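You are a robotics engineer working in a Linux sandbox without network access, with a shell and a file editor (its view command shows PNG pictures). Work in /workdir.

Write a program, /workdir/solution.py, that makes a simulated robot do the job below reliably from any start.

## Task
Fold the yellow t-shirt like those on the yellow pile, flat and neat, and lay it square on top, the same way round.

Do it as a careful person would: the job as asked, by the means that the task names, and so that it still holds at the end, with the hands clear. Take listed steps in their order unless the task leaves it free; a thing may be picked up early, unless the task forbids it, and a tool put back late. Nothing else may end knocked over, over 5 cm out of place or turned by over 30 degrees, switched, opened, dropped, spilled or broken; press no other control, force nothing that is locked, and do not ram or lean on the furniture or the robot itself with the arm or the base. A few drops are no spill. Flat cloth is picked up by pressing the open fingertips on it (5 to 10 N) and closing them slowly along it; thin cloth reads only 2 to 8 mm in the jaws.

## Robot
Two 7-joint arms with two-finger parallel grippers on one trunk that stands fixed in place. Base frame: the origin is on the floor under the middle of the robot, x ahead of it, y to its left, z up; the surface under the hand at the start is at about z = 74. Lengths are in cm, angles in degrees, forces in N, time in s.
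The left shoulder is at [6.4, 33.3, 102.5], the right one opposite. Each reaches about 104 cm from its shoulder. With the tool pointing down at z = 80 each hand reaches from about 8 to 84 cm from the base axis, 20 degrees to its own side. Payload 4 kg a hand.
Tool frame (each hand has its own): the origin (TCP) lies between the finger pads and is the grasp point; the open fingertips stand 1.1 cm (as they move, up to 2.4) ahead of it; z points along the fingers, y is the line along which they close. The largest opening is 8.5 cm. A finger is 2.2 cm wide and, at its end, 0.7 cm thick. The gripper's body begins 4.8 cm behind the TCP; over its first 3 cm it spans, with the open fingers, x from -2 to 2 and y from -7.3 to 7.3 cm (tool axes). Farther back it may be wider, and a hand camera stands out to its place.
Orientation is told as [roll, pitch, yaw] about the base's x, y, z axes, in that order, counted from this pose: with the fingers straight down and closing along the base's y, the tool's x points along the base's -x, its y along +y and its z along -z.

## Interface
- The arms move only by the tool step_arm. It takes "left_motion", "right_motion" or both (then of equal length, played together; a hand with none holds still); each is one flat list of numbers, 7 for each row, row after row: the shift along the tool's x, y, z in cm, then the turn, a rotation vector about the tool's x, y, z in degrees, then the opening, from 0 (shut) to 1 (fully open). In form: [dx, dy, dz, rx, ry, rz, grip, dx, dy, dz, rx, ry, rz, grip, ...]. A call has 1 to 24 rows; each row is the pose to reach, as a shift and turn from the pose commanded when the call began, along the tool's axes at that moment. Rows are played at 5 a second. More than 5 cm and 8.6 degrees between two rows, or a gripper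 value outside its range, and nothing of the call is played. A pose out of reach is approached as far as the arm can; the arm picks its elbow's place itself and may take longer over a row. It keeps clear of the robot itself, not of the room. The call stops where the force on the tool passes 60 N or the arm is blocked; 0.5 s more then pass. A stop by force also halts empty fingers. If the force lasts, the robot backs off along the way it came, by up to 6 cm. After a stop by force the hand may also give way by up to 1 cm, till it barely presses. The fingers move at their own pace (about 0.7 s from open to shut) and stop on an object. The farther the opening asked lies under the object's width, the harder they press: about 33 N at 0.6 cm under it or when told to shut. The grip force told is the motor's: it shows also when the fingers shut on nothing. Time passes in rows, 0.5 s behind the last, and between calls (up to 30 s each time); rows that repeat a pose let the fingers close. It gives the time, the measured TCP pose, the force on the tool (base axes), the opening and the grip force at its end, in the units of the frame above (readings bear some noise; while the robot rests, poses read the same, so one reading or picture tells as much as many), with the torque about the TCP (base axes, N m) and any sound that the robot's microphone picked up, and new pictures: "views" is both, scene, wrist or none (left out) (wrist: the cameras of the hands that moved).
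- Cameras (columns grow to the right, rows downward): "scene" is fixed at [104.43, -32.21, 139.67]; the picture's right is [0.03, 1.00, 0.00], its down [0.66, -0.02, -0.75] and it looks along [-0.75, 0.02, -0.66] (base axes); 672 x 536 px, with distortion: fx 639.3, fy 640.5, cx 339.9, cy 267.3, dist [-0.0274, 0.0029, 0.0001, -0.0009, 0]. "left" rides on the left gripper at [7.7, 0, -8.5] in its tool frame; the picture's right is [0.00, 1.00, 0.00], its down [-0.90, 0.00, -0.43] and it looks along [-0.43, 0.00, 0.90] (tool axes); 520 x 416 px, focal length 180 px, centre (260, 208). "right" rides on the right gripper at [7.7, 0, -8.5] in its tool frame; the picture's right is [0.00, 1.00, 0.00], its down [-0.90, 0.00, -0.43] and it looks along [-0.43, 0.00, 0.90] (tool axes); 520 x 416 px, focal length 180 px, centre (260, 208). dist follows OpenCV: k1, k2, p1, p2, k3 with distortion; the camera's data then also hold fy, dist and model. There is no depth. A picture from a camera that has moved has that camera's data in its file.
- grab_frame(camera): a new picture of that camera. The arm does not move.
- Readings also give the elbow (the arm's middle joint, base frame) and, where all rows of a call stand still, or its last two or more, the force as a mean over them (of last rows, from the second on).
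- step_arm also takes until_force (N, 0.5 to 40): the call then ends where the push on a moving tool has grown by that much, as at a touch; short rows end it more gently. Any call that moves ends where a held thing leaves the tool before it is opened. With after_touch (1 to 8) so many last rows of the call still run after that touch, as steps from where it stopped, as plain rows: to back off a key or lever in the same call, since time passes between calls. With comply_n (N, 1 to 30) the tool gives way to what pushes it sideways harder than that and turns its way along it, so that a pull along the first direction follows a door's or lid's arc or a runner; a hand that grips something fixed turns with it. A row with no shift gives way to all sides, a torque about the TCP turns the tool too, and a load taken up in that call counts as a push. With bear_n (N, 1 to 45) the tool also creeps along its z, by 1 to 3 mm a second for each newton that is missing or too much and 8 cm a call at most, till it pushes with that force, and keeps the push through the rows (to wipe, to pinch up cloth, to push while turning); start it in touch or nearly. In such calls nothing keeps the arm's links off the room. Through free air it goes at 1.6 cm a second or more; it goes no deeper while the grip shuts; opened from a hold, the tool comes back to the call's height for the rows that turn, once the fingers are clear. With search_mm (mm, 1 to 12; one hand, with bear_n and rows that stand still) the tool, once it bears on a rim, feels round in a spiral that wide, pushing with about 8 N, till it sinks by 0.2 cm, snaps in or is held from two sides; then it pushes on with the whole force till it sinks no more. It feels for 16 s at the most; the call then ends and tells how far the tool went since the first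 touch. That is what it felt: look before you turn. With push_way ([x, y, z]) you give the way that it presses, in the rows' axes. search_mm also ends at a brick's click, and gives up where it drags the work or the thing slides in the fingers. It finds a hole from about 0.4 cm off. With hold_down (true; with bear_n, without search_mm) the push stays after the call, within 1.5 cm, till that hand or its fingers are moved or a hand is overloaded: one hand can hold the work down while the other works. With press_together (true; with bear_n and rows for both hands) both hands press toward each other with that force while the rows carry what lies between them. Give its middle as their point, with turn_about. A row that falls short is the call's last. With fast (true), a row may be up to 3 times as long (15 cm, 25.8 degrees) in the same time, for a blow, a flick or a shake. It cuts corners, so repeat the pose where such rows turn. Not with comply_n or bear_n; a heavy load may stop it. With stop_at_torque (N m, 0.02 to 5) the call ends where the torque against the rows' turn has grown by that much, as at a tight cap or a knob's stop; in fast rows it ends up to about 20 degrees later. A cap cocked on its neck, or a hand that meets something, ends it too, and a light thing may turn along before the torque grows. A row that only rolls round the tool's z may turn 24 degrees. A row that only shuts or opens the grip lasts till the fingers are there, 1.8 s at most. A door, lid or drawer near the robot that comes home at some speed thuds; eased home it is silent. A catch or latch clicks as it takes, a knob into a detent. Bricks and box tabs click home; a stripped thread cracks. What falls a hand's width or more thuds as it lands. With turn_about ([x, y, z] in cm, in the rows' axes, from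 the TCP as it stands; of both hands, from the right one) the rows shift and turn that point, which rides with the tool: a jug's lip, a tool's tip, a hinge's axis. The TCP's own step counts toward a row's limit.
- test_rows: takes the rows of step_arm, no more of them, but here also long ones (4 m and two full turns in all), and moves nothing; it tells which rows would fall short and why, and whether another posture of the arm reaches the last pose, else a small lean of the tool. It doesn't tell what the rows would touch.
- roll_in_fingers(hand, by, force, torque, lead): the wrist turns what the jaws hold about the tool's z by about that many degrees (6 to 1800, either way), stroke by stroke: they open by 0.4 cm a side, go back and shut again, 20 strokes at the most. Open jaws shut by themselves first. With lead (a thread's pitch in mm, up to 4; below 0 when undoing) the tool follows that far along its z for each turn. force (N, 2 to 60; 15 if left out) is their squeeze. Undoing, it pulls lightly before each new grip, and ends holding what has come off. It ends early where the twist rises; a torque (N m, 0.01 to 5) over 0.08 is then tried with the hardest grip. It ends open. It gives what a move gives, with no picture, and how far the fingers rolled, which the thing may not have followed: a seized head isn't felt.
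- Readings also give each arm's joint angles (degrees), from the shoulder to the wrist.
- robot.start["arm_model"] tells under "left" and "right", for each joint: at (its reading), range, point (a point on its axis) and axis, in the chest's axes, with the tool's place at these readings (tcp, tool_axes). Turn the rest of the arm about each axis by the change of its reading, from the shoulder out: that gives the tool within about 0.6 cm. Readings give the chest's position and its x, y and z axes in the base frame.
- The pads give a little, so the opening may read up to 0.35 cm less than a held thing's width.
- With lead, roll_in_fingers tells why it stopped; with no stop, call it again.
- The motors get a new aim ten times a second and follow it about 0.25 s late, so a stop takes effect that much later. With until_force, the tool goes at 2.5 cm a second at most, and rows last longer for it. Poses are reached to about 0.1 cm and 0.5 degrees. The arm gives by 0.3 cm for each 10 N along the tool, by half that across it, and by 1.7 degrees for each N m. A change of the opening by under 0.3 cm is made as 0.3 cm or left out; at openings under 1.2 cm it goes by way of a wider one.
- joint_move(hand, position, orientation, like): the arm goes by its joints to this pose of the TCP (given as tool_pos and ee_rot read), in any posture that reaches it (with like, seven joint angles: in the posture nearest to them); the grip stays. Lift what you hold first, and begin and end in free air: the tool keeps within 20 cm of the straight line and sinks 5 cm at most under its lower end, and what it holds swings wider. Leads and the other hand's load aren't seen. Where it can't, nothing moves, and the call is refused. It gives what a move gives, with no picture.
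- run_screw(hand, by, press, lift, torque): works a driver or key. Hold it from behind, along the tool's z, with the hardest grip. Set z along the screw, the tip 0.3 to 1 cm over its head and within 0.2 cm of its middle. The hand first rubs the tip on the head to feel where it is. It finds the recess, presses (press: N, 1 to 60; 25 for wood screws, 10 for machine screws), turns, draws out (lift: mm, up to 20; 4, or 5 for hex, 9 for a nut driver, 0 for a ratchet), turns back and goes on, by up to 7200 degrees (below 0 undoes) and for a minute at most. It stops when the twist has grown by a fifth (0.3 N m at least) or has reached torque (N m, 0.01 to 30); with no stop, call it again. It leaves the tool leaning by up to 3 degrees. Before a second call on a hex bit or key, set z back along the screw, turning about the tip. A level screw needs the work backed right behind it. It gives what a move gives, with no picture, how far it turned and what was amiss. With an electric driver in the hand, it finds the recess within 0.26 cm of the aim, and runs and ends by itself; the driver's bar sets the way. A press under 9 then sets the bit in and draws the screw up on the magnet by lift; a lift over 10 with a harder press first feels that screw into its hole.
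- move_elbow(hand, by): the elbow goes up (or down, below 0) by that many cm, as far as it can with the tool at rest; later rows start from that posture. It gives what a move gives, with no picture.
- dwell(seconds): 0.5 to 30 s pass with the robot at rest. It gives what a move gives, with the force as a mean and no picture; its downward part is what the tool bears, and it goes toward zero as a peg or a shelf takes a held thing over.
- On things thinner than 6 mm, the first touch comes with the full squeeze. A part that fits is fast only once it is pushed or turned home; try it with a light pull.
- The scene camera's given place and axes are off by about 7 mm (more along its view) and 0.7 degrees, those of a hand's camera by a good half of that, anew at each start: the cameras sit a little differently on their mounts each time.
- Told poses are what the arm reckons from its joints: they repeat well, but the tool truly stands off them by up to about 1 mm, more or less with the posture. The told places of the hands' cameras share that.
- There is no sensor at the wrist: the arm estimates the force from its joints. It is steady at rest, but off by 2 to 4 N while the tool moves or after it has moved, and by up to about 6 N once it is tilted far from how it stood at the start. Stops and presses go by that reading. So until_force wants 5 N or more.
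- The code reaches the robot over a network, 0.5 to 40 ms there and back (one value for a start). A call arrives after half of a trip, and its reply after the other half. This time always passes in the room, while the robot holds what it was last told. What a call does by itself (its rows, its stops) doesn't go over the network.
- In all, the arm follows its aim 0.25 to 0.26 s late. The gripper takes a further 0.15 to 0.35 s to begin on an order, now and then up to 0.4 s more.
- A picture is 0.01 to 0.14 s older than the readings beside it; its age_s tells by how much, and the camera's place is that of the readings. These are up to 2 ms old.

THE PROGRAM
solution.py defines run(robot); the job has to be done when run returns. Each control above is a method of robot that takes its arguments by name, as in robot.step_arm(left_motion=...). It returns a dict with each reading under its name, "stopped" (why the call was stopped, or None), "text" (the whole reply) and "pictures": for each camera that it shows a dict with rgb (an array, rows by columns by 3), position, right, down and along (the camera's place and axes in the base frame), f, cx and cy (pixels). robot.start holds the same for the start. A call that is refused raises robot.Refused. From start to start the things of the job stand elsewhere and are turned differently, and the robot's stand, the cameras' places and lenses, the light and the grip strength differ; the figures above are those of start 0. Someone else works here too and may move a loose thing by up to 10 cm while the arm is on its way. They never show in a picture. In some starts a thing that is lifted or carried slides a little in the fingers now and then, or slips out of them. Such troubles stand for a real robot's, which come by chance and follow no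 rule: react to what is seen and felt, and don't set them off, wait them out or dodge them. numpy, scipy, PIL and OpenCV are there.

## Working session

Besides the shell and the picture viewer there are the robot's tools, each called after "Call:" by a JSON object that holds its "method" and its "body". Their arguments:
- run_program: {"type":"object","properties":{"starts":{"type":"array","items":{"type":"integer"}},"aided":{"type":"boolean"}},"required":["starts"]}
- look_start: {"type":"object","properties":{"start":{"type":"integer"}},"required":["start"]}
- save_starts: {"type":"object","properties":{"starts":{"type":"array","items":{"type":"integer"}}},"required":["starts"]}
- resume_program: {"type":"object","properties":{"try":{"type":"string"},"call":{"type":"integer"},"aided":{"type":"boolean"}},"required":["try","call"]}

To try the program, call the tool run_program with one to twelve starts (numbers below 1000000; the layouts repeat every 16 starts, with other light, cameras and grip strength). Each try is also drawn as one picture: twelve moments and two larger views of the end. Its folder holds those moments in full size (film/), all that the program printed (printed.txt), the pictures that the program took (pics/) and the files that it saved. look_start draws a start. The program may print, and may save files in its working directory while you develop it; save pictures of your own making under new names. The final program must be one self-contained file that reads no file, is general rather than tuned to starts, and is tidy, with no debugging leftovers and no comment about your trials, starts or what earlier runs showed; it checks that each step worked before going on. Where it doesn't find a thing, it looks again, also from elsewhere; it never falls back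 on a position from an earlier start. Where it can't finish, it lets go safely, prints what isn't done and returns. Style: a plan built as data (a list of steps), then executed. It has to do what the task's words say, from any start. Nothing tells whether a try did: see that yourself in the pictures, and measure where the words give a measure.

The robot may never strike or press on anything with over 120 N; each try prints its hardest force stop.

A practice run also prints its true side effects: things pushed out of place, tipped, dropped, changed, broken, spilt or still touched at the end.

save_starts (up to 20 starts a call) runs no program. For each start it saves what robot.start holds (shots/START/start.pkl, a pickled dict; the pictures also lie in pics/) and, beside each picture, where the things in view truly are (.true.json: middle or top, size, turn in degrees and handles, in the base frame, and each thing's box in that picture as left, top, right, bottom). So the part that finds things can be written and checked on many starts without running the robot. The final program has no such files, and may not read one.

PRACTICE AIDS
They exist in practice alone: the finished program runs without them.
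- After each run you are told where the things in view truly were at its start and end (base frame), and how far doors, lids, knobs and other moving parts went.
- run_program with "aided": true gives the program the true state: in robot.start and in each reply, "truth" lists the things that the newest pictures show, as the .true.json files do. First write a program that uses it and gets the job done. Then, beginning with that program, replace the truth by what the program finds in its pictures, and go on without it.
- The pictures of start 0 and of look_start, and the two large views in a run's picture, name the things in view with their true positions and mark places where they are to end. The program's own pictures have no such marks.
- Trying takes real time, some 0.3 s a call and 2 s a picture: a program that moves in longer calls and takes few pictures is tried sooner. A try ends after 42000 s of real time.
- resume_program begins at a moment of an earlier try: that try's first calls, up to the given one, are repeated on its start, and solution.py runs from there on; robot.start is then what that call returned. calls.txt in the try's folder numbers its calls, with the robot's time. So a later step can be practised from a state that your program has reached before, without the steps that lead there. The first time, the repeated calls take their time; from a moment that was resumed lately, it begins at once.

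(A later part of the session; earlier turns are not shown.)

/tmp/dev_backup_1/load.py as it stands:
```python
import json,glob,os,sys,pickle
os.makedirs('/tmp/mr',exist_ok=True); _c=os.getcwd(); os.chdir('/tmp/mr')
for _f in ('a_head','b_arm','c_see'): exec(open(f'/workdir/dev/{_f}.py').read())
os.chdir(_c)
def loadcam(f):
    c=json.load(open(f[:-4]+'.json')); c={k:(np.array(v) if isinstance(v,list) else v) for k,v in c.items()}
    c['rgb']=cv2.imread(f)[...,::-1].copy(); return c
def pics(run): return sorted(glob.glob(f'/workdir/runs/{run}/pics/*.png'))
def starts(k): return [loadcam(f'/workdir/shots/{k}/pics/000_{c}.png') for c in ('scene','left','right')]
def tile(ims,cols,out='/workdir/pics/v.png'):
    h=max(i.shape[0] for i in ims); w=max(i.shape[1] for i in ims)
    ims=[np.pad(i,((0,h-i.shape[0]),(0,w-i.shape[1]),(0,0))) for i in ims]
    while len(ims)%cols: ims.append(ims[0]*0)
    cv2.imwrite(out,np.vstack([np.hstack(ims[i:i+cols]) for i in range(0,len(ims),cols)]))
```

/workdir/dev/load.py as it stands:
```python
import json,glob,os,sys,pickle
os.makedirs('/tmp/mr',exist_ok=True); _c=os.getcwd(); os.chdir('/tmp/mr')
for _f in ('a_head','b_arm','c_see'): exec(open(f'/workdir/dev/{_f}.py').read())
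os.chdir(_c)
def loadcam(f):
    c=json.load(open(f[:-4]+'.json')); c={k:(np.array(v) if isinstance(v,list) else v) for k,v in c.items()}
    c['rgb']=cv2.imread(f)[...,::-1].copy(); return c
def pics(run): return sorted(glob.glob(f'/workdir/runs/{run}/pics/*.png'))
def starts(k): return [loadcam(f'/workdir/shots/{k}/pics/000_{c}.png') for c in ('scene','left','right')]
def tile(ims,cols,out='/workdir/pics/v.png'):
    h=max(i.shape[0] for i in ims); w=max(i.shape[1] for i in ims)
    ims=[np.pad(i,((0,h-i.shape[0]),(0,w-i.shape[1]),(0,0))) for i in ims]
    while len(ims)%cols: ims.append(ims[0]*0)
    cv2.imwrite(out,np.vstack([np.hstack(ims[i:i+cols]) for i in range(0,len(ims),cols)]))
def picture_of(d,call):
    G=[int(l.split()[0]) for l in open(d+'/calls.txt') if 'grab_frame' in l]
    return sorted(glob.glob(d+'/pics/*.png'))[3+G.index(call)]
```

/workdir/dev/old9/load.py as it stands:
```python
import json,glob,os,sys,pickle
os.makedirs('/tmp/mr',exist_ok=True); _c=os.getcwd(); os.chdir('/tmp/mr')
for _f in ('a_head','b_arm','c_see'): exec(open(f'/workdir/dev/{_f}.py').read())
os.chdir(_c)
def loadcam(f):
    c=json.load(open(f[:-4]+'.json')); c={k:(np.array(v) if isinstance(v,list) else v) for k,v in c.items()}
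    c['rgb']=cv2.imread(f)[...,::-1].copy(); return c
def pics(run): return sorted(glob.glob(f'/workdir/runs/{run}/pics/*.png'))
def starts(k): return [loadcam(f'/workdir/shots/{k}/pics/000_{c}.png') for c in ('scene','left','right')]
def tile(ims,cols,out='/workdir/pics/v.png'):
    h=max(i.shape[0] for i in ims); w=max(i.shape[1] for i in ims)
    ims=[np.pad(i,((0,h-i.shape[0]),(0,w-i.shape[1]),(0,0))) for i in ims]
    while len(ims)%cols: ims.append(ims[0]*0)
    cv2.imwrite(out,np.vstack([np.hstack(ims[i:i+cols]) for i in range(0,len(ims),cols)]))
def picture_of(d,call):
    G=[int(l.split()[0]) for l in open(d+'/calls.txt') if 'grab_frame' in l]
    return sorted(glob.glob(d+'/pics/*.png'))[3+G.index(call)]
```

View /workdir/pics/v.png

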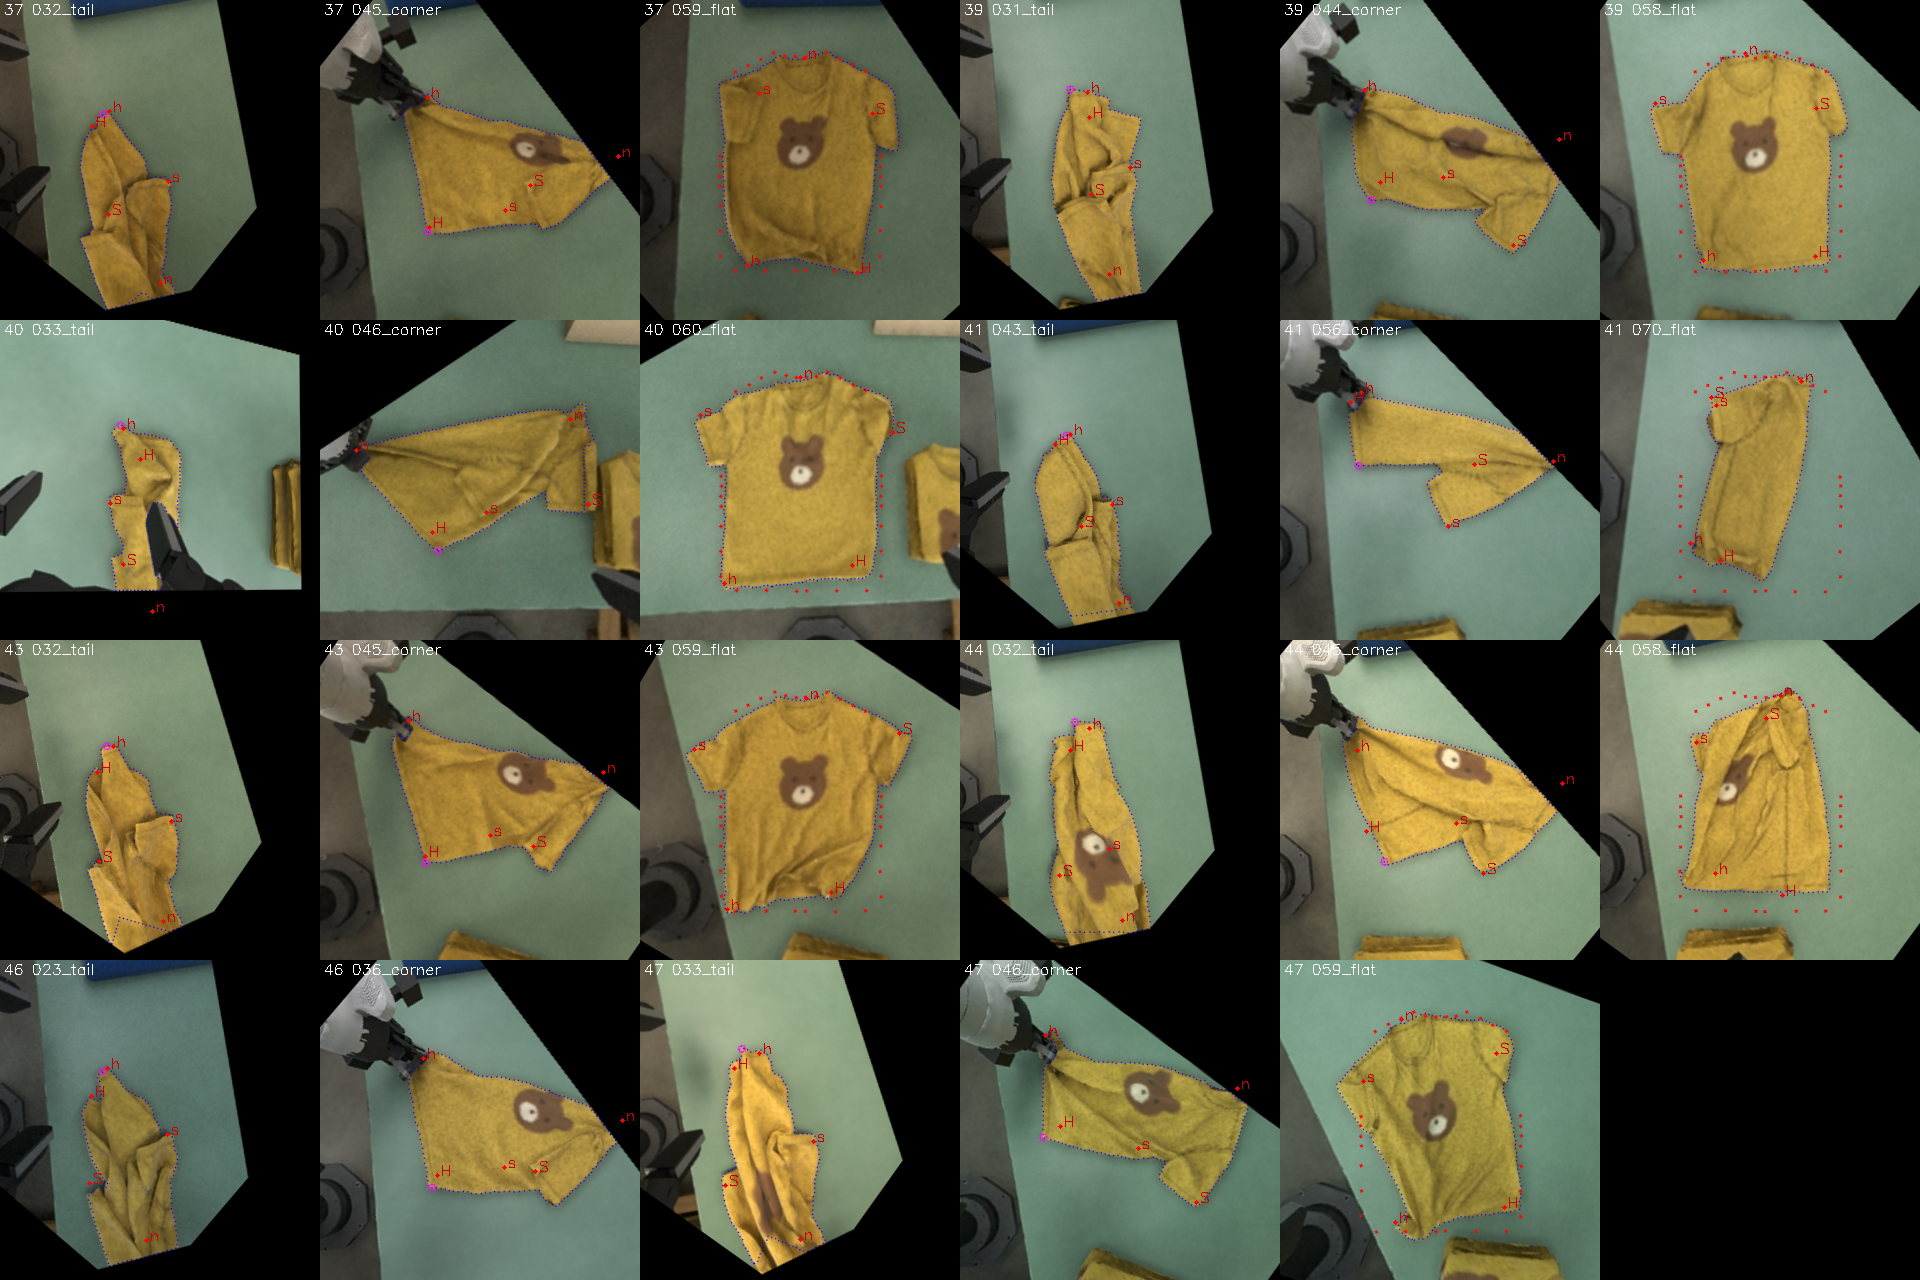

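```bash
cd /workdir; python3 dev/ann2.py 012 tail,corner,flat 4 1.2 34:70 35:70 42:60 36:81
```

```text
16
```

View /workdir/pics/v.png

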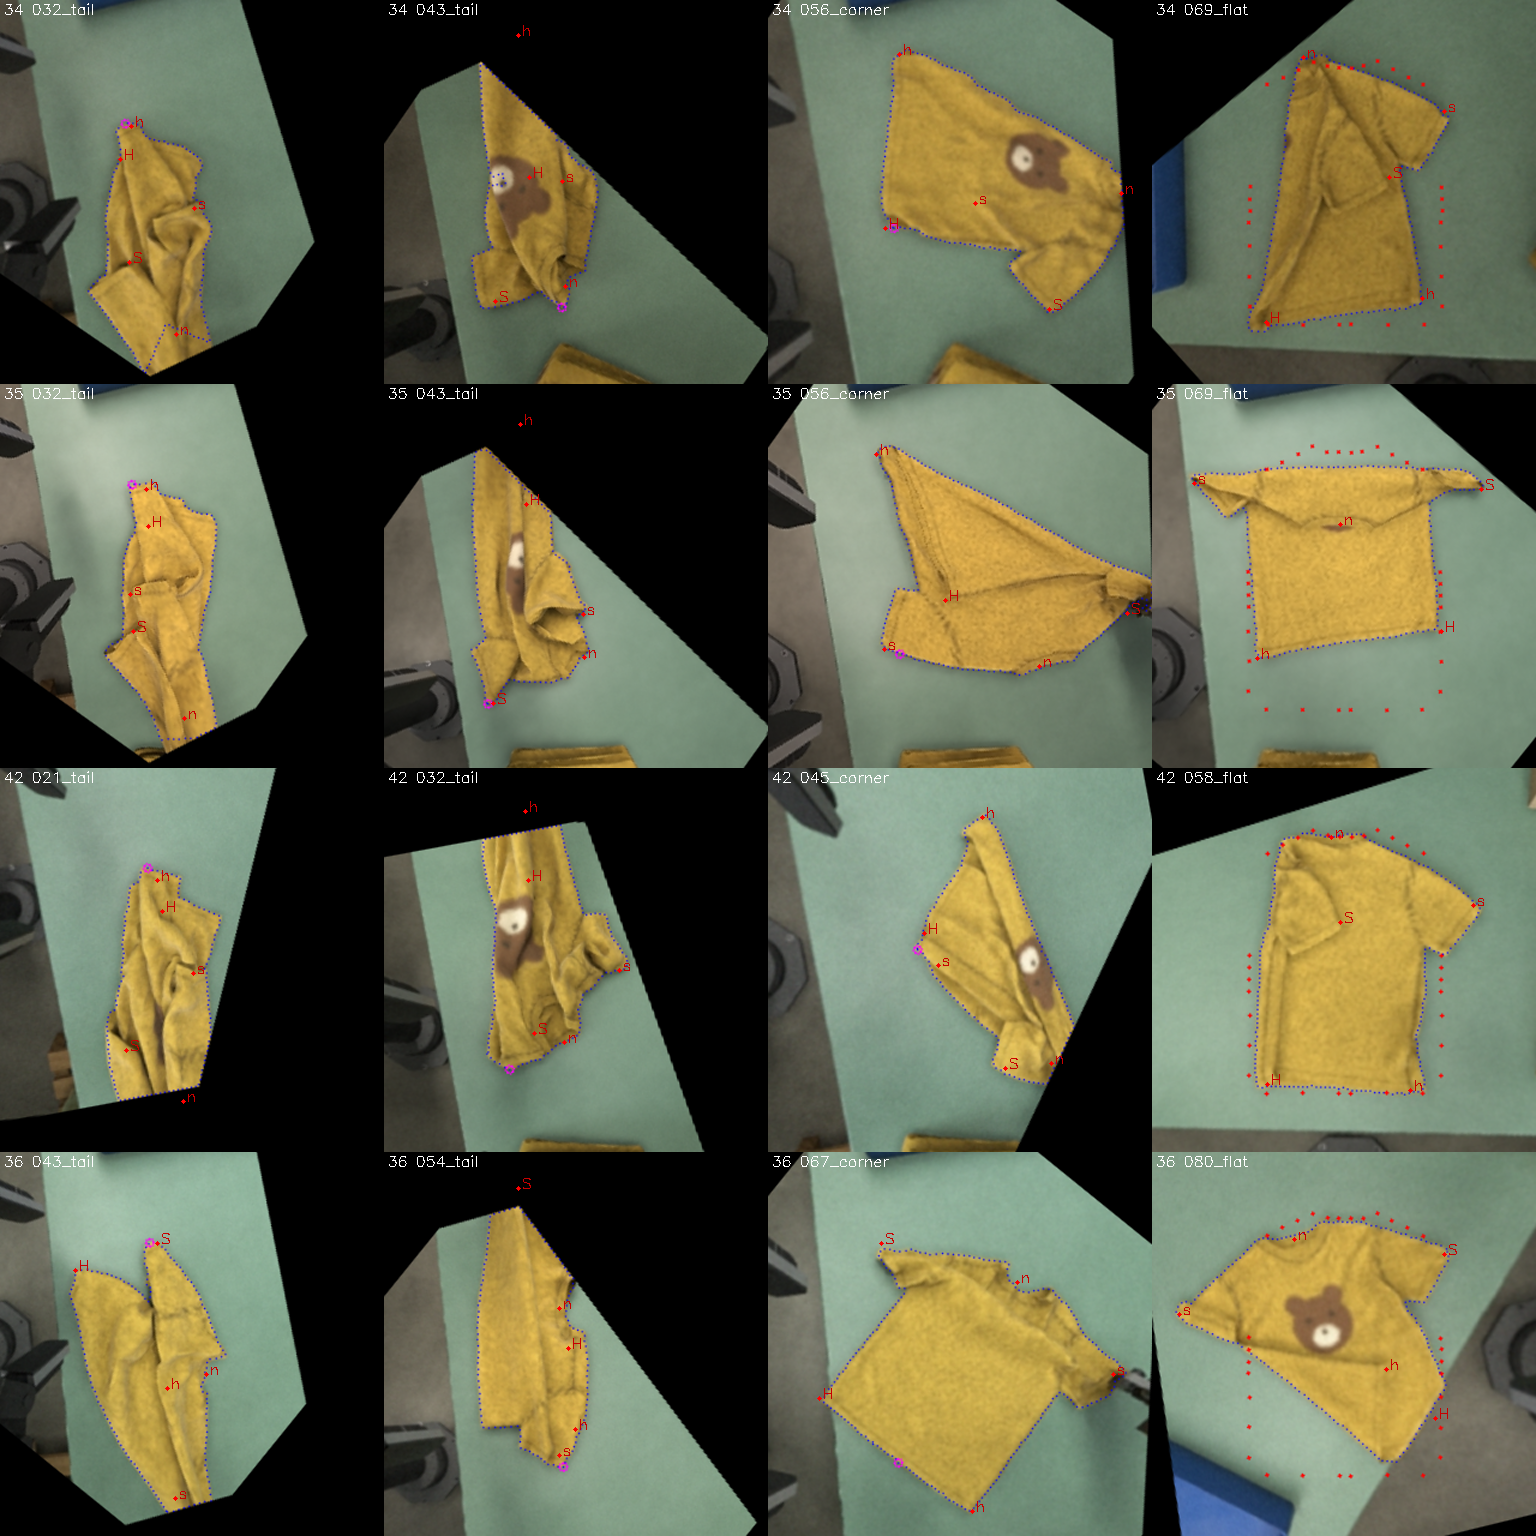

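```bash
cd /workdir; ls; ls dev; wc -l dev/*.py solution.py; cat dev/a_head.py dev/key.py
```

```text
dev
pics
runs
shots
solution.py
start0
a_head.py
ann.py
ann2.py
b_arm.py
base.py
brief.sh
build.sh
c_see.py
d_job.py
d_job9.py
e2.py
e3.py
e4.py
ed.py
key.py
lay16.py
lib.py
load.py
mall.sh
mh.sh
mock.py
mockrun.py
old
old12
old5
old6
old9
ortho.py
see.py
sheet.py
sheet2.py
sol9.py
strip.py
t1.py
topmap.py
vs.py
world.py
    71 dev/a_head.py
    17 dev/ann.py
    19 dev/ann2.py
   355 dev/b_arm.py
    97 dev/base.py
   247 dev/c_see.py
   761 dev/d_job.py
   691 dev/d_job9.py
    47 dev/e2.py
   244 dev/e3.py
    60 dev/e4.py
     9 dev/ed.py
     7 dev/key.py
    16 dev/lay16.py
    68 dev/lib.py
    17 dev/load.py
   105 dev/mock.py
    12 dev/mockrun.py
    15 dev/ortho.py
    52 dev/see.py
    12 dev/sheet.py
    10 dev/sheet2.py
  1332 dev/sol9.py
    22 dev/strip.py
    15 dev/t1.py
    32 dev/topmap.py
    14 dev/vs.py
   103 dev/world.py
  1441 solution.py
  5891 total
from collections.abc import Callable
from contextlib import suppress
from dataclasses import dataclass

import cv2
import numpy as np
from scipy.ndimage import map_coordinates
from scipy.optimize import least_squares
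from scipy.spatial.transform import Rotation, Slerp
LOG = open('log.txt', 'w')  #dev
def log(*a): print(*a, file=LOG, flush=True)  #dev
def r1(x): return np.round(np.asarray(x, float), 1).tolist()  #dev

HANDS = ("left", "right")
TABLE_Z = 74.0
UP = np.array([0.0, 0.0, 1.0])


# ---------------------------------------------------------------- plane geometry

def unit(v):
    return v / (np.linalg.norm(v, axis=-1, keepdims=True) + 1e-9)


def way(degrees):
    """Unit vector(s) in the table's plane."""
    return np.stack([np.cos(np.radians(degrees)), np.sin(np.radians(degrees))], -1)


def angle(v):
    return np.degrees(np.arctan2(v[..., 1], v[..., 0]))


def wrap(degrees):
    return (degrees + 180) % 360 - 180


def left_of(v):
    return np.stack([-v[..., 1], v[..., 0]], -1)


def above(xy, height):
    """Point(s) at a height over the table."""
    xy = np.asarray(xy, float)
    return np.concatenate([xy, np.broadcast_to(TABLE_Z + height, xy.shape[:-1])[..., None]], -1)


def over(x):
    return np.maximum(x, 0)


def apart(a, b):
    return np.linalg.norm(a - b, axis=-1)


class Frame:
    """A garment's own axes on the table: y runs toward the collar, x to the right of that."""

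    def __init__(self, origin, up):
        self.origin, self.up, self.right = origin, up, -left_of(up)

    def at(self, x, y):
        return self.origin + np.multiply.outer(x, self.right) + np.multiply.outer(y, self.up)

    def own(self, xy):
        return (xy - self.origin) @ self.right, (xy - self.origin) @ self.up


class Setback(Exception):
    """A step did not work out; the text says how."""

KEY={(49.0, -57.0): 0, (44.0, -53.0): 1, (42.0, -56.0): 2, (43.0, -57.0): 3, (49.0, -59.0): 4, (32.0, -48.0): 5, (42.0, -46.0): 6, (44.0, -62.0): 7, (45.0, -11.0): 8, (38.0, -57.0): 9, (48.0, -25.0): 10, (48.0, -58.0): 11, (40.0, -52.0): 12, (39.0, -49.0): 13, (44.0, -50.0): 14, (46.0, -43.0): 15}  #dev
V = {}  #dev
def variants(robot):  #dev
    p = np.array(robot.start['right_tool_pos'][:2]); k = KEY[min(KEY, key=lambda q: np.linalg.norm(p - q))]  #dev
    i = [2, 3, 4, 5, 7, 8, 9, 10, 11, 12, 14, 15, 0, 1, 6, 13].index(k)  #dev
    V.update(again=i % 3 == 1, redo=i % 3 != 1, more=[0, 0.6, 1.2][i // 2 % 3], near=[1.9, 1.3][i // 6 % 2], stop=375)  #dev
    log('start', k, V)  #dev
```

```bash
cd /workdir; cat dev/b_arm.py
```

```text
# ---------------------------------------------------------------- the arms

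SHOULDER = {"left": np.array([6.2, 33.1, 102.5]), "right": np.array([6.2, -33.1, 102.5])}
UPPER_ARM, FOREARM, HAND = 42.1, 31.4, 33.3     # the hand: from the wrist to the fingertips
TIP = 2.3                                       # nearly shut fingertips stand this far ahead of the TCP
FULL_OPEN = 8.5
FLIP = np.diag([-1.0, 1, -1])                   # the tool's axes where its orientation reads zero
FREE_AIR = TABLE_Z + 17                         # above all that stands on the table
CAMERA = np.array([7.7, 0.0, -8.5 - TIP])       # from the fingertips, in the tool's axes
BULK = np.array([[0, 0, -2, 1.8], [0, 3.5, -7, 2.5], [0, -3.5, -7, 2.5], [0, 0, -13, 5], [0, 0, -22, 5],
                 [0, 0, -33, 6], [7.5, 2, -12, 2.5], [7.5, -2, -12, 2.5], [-3.5, 0, -12, 3]])  # balls
RADII = np.r_[BULK[:, 3], [5.5] * 7]


def tool(heading, lean=0.0, roll=0.0):
    """Tool axes: the camera faces along the heading, the fingers lean that way and roll to the left."""
    heading, lean, roll = (a[..., None] for a in np.broadcast_arrays(*map(np.radians, (heading, lean, roll))))
    ahead = np.concatenate([np.cos(heading), np.sin(heading), 0 * heading], -1)
    up = np.cos(roll) * UP + np.sin(roll) * np.cross(ahead, UP)
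    sine, cosine = np.sin(lean), np.cos(lean)
    return np.stack([cosine * ahead + sine * up, np.cross(ahead, up), sine * ahead - cosine * up], -1)


def heading_of(axes):
    return angle(axes[:2, 1]) + 90


def between(first, second, share):
    return Slerp([0, 1], Rotation.from_matrix([first, second]))(share).as_matrix()


def sag(axes):
    """How far the lowest corner of nearly shut fingers lies under the middle of their tips."""
    return 1.1 * abs(axes[2, 0]) + 2.0 * abs(axes[2, 1])


def heel(axes):
    """From where a leaning finger meets the cloth to the middle of its tip."""
    return axes[:, 0] * (0.8, 0.8, 1.1) * np.clip(axes[2, 0] / 0.3, -1, 1)


def other(hand):
    return HANDS[hand == "left"]


def bearing(hand, point):
    return angle(np.asarray(point)[..., :2] - SHOULDER[hand][:2])


def arm_joints(hand, tip, fingers):
    """Wrist and (raised) elbow for fingertips at `tip` that point along `fingers`."""
    wrist = tip - HAND * fingers
    line = wrist - SHOULDER[hand]
    far = np.linalg.norm(line, axis=-1, keepdims=True)
    out = line / far
    run = np.clip((far ** 2 + UPPER_ARM ** 2 - FOREARM ** 2) / (2 * far), -UPPER_ARM, UPPER_ARM)
    rise = np.sqrt(UPPER_ARM ** 2 - run ** 2)
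    return wrist, SHOULDER[hand] + run * out + rise * unit(UP - out * out[..., 2:])


def upright_joints(hand, tip, axes):
    """About the joint angles with which the arm takes this pose, its elbow raised."""
    wrist, elbow = arm_joints(hand, tip, axes[:, 2])
    sense, own = -1 if hand == "left" else 1, bearing(hand, wrist)
    upper, fore, fingers = (np.degrees(np.arctan2(link[:2] @ way(own), link[2]))
                            for link in (elbow - SHOULDER[hand], wrist - elbow, axes[:, 2]))
    return wrap(np.array([sense * own, upper, 0, fore - upper, 0, fingers - fore, sense * (heading_of(axes) - own)]))


def elbow_out(hand, tip, fingers):
    """How far the elbow stands out from over the shoulder; near zero the arm is apt to turn over."""
    wrist, elbow = arm_joints(hand, tip, fingers)
    return ((elbow - SHOULDER[hand])[..., :2] * way(bearing(hand, wrist))).sum(-1)


def wrist_bend(hand, tip, fingers):
    wrist, elbow = arm_joints(hand, tip, fingers)
    return np.degrees(np.arccos(np.clip((unit(wrist - elbow) * fingers).sum(-1), -1, 1)))


def strain(hand, tip, fingers):
    """Above zero where the arm cannot take this pose."""
    far = apart(tip - HAND * fingers, SHOULDER[hand])
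    return np.max([far - 71.8, 26.5 - far, (wrist_bend(hand, tip, fingers) - 111) / 3], 0)


def within_reach(hand, tip):
    """The point, drawn in level toward the shoulder if the stretched arm does not come so far."""
    out = tip - SHOULDER[hand]
    share = min(1, np.sqrt(over(104 ** 2 - out[2] ** 2)) / np.linalg.norm(out[:2]))
    return SHOULDER[hand] + out * (share, share, 1)


def eased(hand, tip, axes):
    """The axes, tilted no more than the arm needs to hold the fingertips there."""
    if strain(hand, tip, axes[:, 2]) <= 0:
        return axes
    tilts = np.arange(-90, 100, 0.5)
    turns = Rotation.from_rotvec(np.outer(tilts, np.r_[way(bearing(hand, tip) - 90), 0]), degrees=True)
    best = np.argmin(1000 * over(strain(hand, tip, turns.apply(axes[:, 2]))) + np.abs(tilts))
    return turns[best].as_matrix() @ axes


def lean_table():
    leans = np.array(sorted(range(-20, 92, 2), key=abs))
    out, height = np.meshgrid(np.arange(0.5, 120), np.arange(0, 72, 2), indexing="ij")
    tip = above(np.stack([out, 0 * out], -1) + SHOULDER["left"][:2], height)[:, :, None]
    fine = strain("left", tip, tool(0, leans)[..., 2]) <= -0.5
    return np.where(fine.any(-1), leans[fine.argmax(-1)], 180)


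LEANS = lean_table()


def lean_needed(hand, xy, height):
    """Least lean with which the hand reaches these places; 180 where it cannot."""
    return LEANS[np.minimum(apart(xy, SHOULDER[hand][:2]), 119).astype(int), int(min(height, 70) / 2)]


def effort(hand, xy, height=0):
    """A cost for working at these places, which rises steeply toward the end of the reach."""
    lean = np.abs(lean_needed(hand, xy, height))
    if height > 8:
        return over(lean - 60) / 10 + 100 * (lean > 84)
    return (lean / 40) ** 2 + over(lean - 42) / 2 + 100 * (lean > 54)


def body(hand, tip, axes):
    """The centres of the balls (see RADII) that fill gripper and arm."""
    wrist, elbow = arm_joints(hand, tip, axes[..., 2])
    links = [wrist + share * (elbow - wrist) for share in (1 / 3, 2 / 3, 1)]
    links += [elbow + share * (SHOULDER[hand] - elbow) for share in (0.25, 0.5, 0.75, 1)]
    gripper = tip[..., None, :] + np.einsum("...ij,bj->...bi", axes, BULK[:, :3])
    return np.concatenate([gripper, np.stack(links, -2)], -2)


def room_between(left, right):
    """The gap between two bodies."""
    square = (left ** 2).sum(-1)[..., None] + (right ** 2).sum(-1)[..., None, :] - 2 * left @ np.swapaxes(right, -1, -2)
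    return (np.sqrt(over(square)) - RADII - RADII[:, None]).min((-1, -2))


def crowding(left_xy, right_xy, height=0):
    """A cost for the arms being in each other's way with their fingertips at these places."""
    bodies = [body(hand, above(xy, height), tool(bearing(hand, xy), np.minimum(lean_needed(hand, xy, height), 90)))
              for hand, xy in zip(HANDS, (left_xy, right_xy))]
    return (over(10 - room_between(*bodies)) / 5) ** 2


# How a hand may stand on a point: the cost of a degree off the heading, the most lean, the most roll.
PINCHING, LAYING, LOOSE, ALOFT = (1 / 25, 55, 0), (1 / 20, 55, 30), (1 / 90, 55, 0), (1 / 60, 86, 75)


def postures(hand, tip, headings, manner):
    """The best few ways (costs, axes) to stand on a point, near one of these headings."""
    twisting, most_lean, most_roll = manner
    own = bearing(hand, tip)
    heads = wrap(np.r_[np.arange(-120, 121, 10), np.array(headings) - own])
    head, lean, roll = (a.ravel() for a in np.meshgrid(
        own + heads[np.abs(heads) < 130], np.arange(-24, most_lean, 2), np.arange(-most_roll, most_roll + 1, 15)))
    axes = tool(head, lean, roll)
    fingers = axes[..., 2]
    tilt = np.degrees(np.arccos(-fingers[:, 2]))
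    stretch = np.maximum(strain(hand, tip, fingers), strain(hand, tip + 3 * UP, fingers))
    cost = (twisting * np.min([np.abs(wrap(head - h)) for h in headings], 0) + np.abs(head - own) / 300
            + over(np.abs(head - own) - 90) / 10 + tilt / 40 + over(tilt - most_lean + 15) / 6 + np.abs(roll) / (most_roll + 10)
            + 20 * over(stretch + 0.4) + over(28 - wrist_bend(hand, tip, fingers)) / 8 + over(8 - elbow_out(hand, tip, fingers)) / 4)
    order = np.argsort(cost)
    kinds = np.unique((head // 20 * 10000 + lean // 10 * 100 + roll // 15)[order], return_index=True)[1]
    best = order[np.sort(kinds)[:80 if most_roll else 30]]
    return cost[best], axes[best]


def view_pose(hand, xy, height):
    """A pose whose camera, at this height, has the place in the middle of what the fingers leave free."""
    head, leans = bearing(hand, xy), np.arange(-2, 70, 2)
    axes = tool(head, leans)
    tips = above(xy - np.outer(height * np.tan(np.radians(leans - 6)), way(head)), height) - axes @ CAMERA
    best = np.argmin(100 * over(strain(hand, tips, axes[..., 2]) + 2) + 3 * over(7 - elbow_out(hand, tips, axes[..., 2])) + np.abs(leans - 10))
    return tips[best], axes[best], FULL_OPEN


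class Arms:
    """Moves the fingertips of one or both hands along straight legs."""

    def __init__(self, robot):
        self.robot = robot
        self.state = dict(robot.start)
        self.opening = {hand: min(self.width(hand), FULL_OPEN) for hand in HANDS}
        self.opening = {hand: w if w > 2 else 0.0 for hand, w in self.opening.items()}  #dev
        self.calls, self.truths = 0, {}  #dev
        self.note(robot.start)  #dev

    def note(self, reply):  #dev
        for t in reply.get('truth', []):  #dev
            if t['name'] == 'yellow t-shirt': self.truths['shirt'] = t  #dev
            if t['name'].startswith('folded'): self.truths[round((t['centre'][2] - 75) / 2.1)] = t  #dev
  #dev
    def call(self, control, **arguments):
        try:
            reply = getattr(self.robot, control)(**arguments)
        except self.robot.Refused as refusal:
            raise Setback(f"the robot refused a move ({refusal})") from None
        self.state.update(reply)
        self.calls += 1; self.note(reply)  #dev
        return reply

    def axes(self, hand):
        turn = Rotation.from_euler("xyz", self.state[hand + "_ee_rot"], degrees=True)
        return turn.as_matrix() @ FLIP

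    def tip(self, hand):
        return np.array(self.state[hand + "_tool_pos"], float) + TIP * self.axes(hand)[:, 2]

    def body(self, hand):
        return body(hand, self.tip(hand), self.axes(hand))

    def width(self, hand):
        return self.state[hand + "_width"]

    def push(self, hand):
        return self.state[hand + "_force"][2]

    def picture(self, camera):
        return self.call("grab_frame", camera=camera)["pictures"][camera]

    def stances(self, tips, headings, manner, near=None):
        """Tool axes for each of these hands on its point, with room between the arms, and like those in `near`."""
        options = {hand: postures(hand, tip, headings[hand], manner) for hand, tip in tips.items()}
        bodies = [body(hand, tips[hand], options[hand][1]) if hand in tips else self.body(hand)[None] for hand in HANDS]
        costs = [options[hand][0] if hand in tips else np.zeros(1) for hand in HANDS]
        if near:
            costs = [cost + Rotation.from_matrix(near[hand].T @ options[hand][1]).magnitude() ** 2 for hand, cost in zip(HANDS, costs)]
        gap = room_between(bodies[0][:, None], bodies[1][None])
        cost = costs[0][:, None] + costs[1] + over(9 - gap) / 2 + 2 * over(4 - gap)
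        best = dict(zip(HANDS, np.unravel_index(np.argmin(cost), cost.shape)))
        return {hand: options[hand][1][best[hand]] for hand in tips}

    def rows(self, legs, fast=False):
        """Cuts legs into rows. A leg maps a hand to (fingertips, axes, opening), None keeping a part;
        it may also name its least number of "rows" and its longest "step"."""
        hands = [hand for hand in HANDS if any(hand in leg for leg in legs)]
        now = {hand: (self.tip(hand), self.axes(hand), self.opening[hand]) for hand in hands}
        rows = {hand: [] for hand in hands}
        shares = np.linspace(0, 1, 21)
        for leg in legs:
            need, moves = np.full(20, leg.get("rows", 1) / 20.01), {}
            for hand in hands:
                start = now[hand]
                goal = [old if new is None else new for new, old in zip((*leg.get(hand, ()), None, None, None), start)]
                goal[0] = within_reach(hand, goal[0])
                turns = Rotation.from_matrix([start[1]] + [
                    eased(hand, start[0] + s * (goal[0] - start[0]), axes)
                    for s, axes in zip(shares[1:], between(start[1], goal[1], shares[1:]))])
                step = apart(goal[0], start[0]) / 20 / leg.get("step", 13.5 if fast else 4.5)
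                swing = np.degrees((turns[1:] * turns[:-1].inv()).magnitude()) / (24 if fast else 8)
                need = np.maximum(need, np.maximum(step, swing))
                moves[hand] = start, goal, Slerp(shares, turns)
                now[hand] = goal[0], turns[-1].as_matrix(), goal[2]
            total = np.r_[0, np.cumsum(need)]
            for s in np.interp(np.linspace(0, total[-1], int(np.ceil(total[-1])) + 1)[1:], total, shares):
                for hand, (start, goal, turns) in moves.items():
                    rows[hand].append((start[0] + s * (goal[0] - start[0]), turns(s).as_matrix(),
                                       start[2] + s * (goal[2] - start[2])))
        return rows

    def clearance(self, rows):
        """The least gap between the arms along these rows."""
        return room_between(*(body(hand, *(np.array([row[i] for row in rows[hand]]) for i in (0, 1)))
                              if hand in rows else self.body(hand) for hand in HANDS)).min()

    def play(self, rows, **options):
        """Plays rows; tells whether a touch that was asked for ended them."""
        if self.clearance(rows) < 3.5: log('   TIGHT', self.calls + 1, round(self.clearance(rows), 1))  #dev
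        for first in range(0, len(next(iter(rows.values()))), 24):
            goals = {}
            for hand, path in rows.items():
                here, axes, flat = np.array(self.state[hand + "_tool_pos"]), self.axes(hand), []
                for goals[hand], turned, self.opening[hand] in path[first:first + 24]:
                    flat += [*(axes.T @ (goals[hand] - TIP * turned[:, 2] - here)),
                             *Rotation.from_matrix(axes.T @ turned).as_rotvec(degrees=True),
                             np.clip(self.opening[hand] / FULL_OPEN, 0, 1)]
                options[hand + "_motion"] = [float(x) for x in flat]
            stopped = self.call("step_arm", **options)["stopped"]
            if stopped and "until_force" in options:
                return True
            if stopped:
                raise Setback(stopped)
            if any(apart(goal, self.tip(hand)) > 2.5 for hand, goal in goals.items()):
                log('   SHORT', ' '.join(l for l in self.state['text'].split(chr(10)) if not l.startswith(('left_', 'right_', 'chest')))[:400])  #dev
                raise Setback("an arm fell short")
        return False

    def go(self, *legs, **options):
        return self.play(self.rows(legs, options.get("fast")), **options)

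    def swing(self, hand, tip, axes):
        """Goes to a pose in free air by the joints, into the posture with the elbow raised, if the robot can."""
        turn = Rotation.from_matrix(axes @ FLIP).as_euler("xyz", degrees=True)
        log('   swing', hand, [round(q) for q in self.state[hand + "_joint angles"]], '->', r1(upright_joints(hand, tip, axes)))  #dev
        with suppress(self.robot.Refused):
            self.state.update(self.robot.joint_move(hand=hand, position=(tip - TIP * axes[:, 2]).tolist(), orientation=turn.tolist(),
                                                    like=upright_joints(hand, tip, axes).tolist()))
            self.calls += 1; log('     done', [round(q) for q in self.state[hand + "_joint angles"]], self.state['clock'], self.state.get('stopped'))  #dev

    def straighten(self, hands, most=30):
        """Raises again an elbow that has drifted aside, and turns back a wrist that has turned over."""
        for hand in hands:
            joints = self.state[hand + "_joint angles"]
            if self.tip(hand)[2] > FREE_AIR - 1 and (abs(joints[2]) > most or abs(joints[4]) > most + 45 or joints[5] < 0):
                self.swing(hand, self.tip(hand), self.axes(hand))

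    def travel(self, goals):
        """Takes empty hands up and quickly through free air, one after the other where they would meet."""
        first = {hand: (self.tip(hand) + UP * min(FREE_AIR - self.tip(hand)[2], 12), None, goal[2])
                 for hand, goal in goals.items() if self.tip(hand)[2] < FREE_AIR - 3}
        awkward = [hand for hand, (tip, axes, _) in goals.items()
                   if self.state[hand + "_joint angles"][1] < 7 or elbow_out(hand, tip, axes[:, 2]) < 5]
        if awkward:
            leaving = {hand: goal for hand, goal in goals.items() if hand not in awkward and goal[0][2] > FREE_AIR}
            if first or leaving:
                self.go(first, leaving, fast=True)
            for hand in awkward:
                tip, axes, _ = goals[hand]
                self.swing(hand, tip + over(FREE_AIR - tip[2]) * UP, axes)
            first = {}
        goals = {hand: goal for hand, goal in goals.items()
                 if apart(goal[0], self.tip(hand)) + abs(goal[2] - self.opening[hand]) > 0.6 or hand not in awkward}
        options = []
        for order in [[goals]] * bool(goals) + [[{hand: goals[hand]} for hand in hands] for hands in (HANDS, HANDS[::-1]) if len(goals) > 1]:
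            options.append(self.rows([first] * bool(first) + order, True))
            if self.clearance(options[-1]) > 5:
                break
        if options:
            self.play(max(options, key=lambda rows: min(self.clearance(rows), 5)), fast=True)
        self.straighten(goals)

    def unwinding(self, hand, goal):
        """A pose on the way to the goal that unwinds the wrist's last joint."""
        model = self.robot.start["arm_model"][hand]
        sense = np.sign(np.dot(model["axis"][6], model["tool_axes"][2]))
        roll = -0.6 * sense * self.state[hand + "_joint angles"][6]
        return (self.tip(hand) + goal[0]) / 2, self.axes(hand) @ Rotation.from_euler("z", roll, degrees=True).as_matrix()

    def show(self, tag):  #dev
        st = self.state  #dev
        log(f"[{self.calls}] {tag} t={st['clock']}", *[f"\n    {h[0]}: {r1(self.tip(h))} head {wrap(heading_of(self.axes(h))):.0f} lean {np.degrees(np.arcsin(self.axes(h)[2,0])):.0f} roll {np.degrees(np.arcsin(self.axes(h)[2,1])):.0f} F{st[h+'_force']} w{st[h+'_width']} q{[round(q) for q in st[h+'_joint angles']]}" for h in HANDS])  #dev
  #dev
    def tell(self, frame=None):  #dev
        t = self.truths.get('shirt')  #dev
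        if not t: return  #dev
        own = lambda P: [r1([*frame.own(np.array(p[:2])), p[2] - 74]) for p in P] if frame else P  #dev
        log('   truth', 'own', own(t['own_corners']), 'neck', own([t['neck']]), 'corners', own(t['corners']), {k: t[k] for k in t if k not in ('own_corners', 'neck', 'corners', 'name', 'box')})  #dev
```

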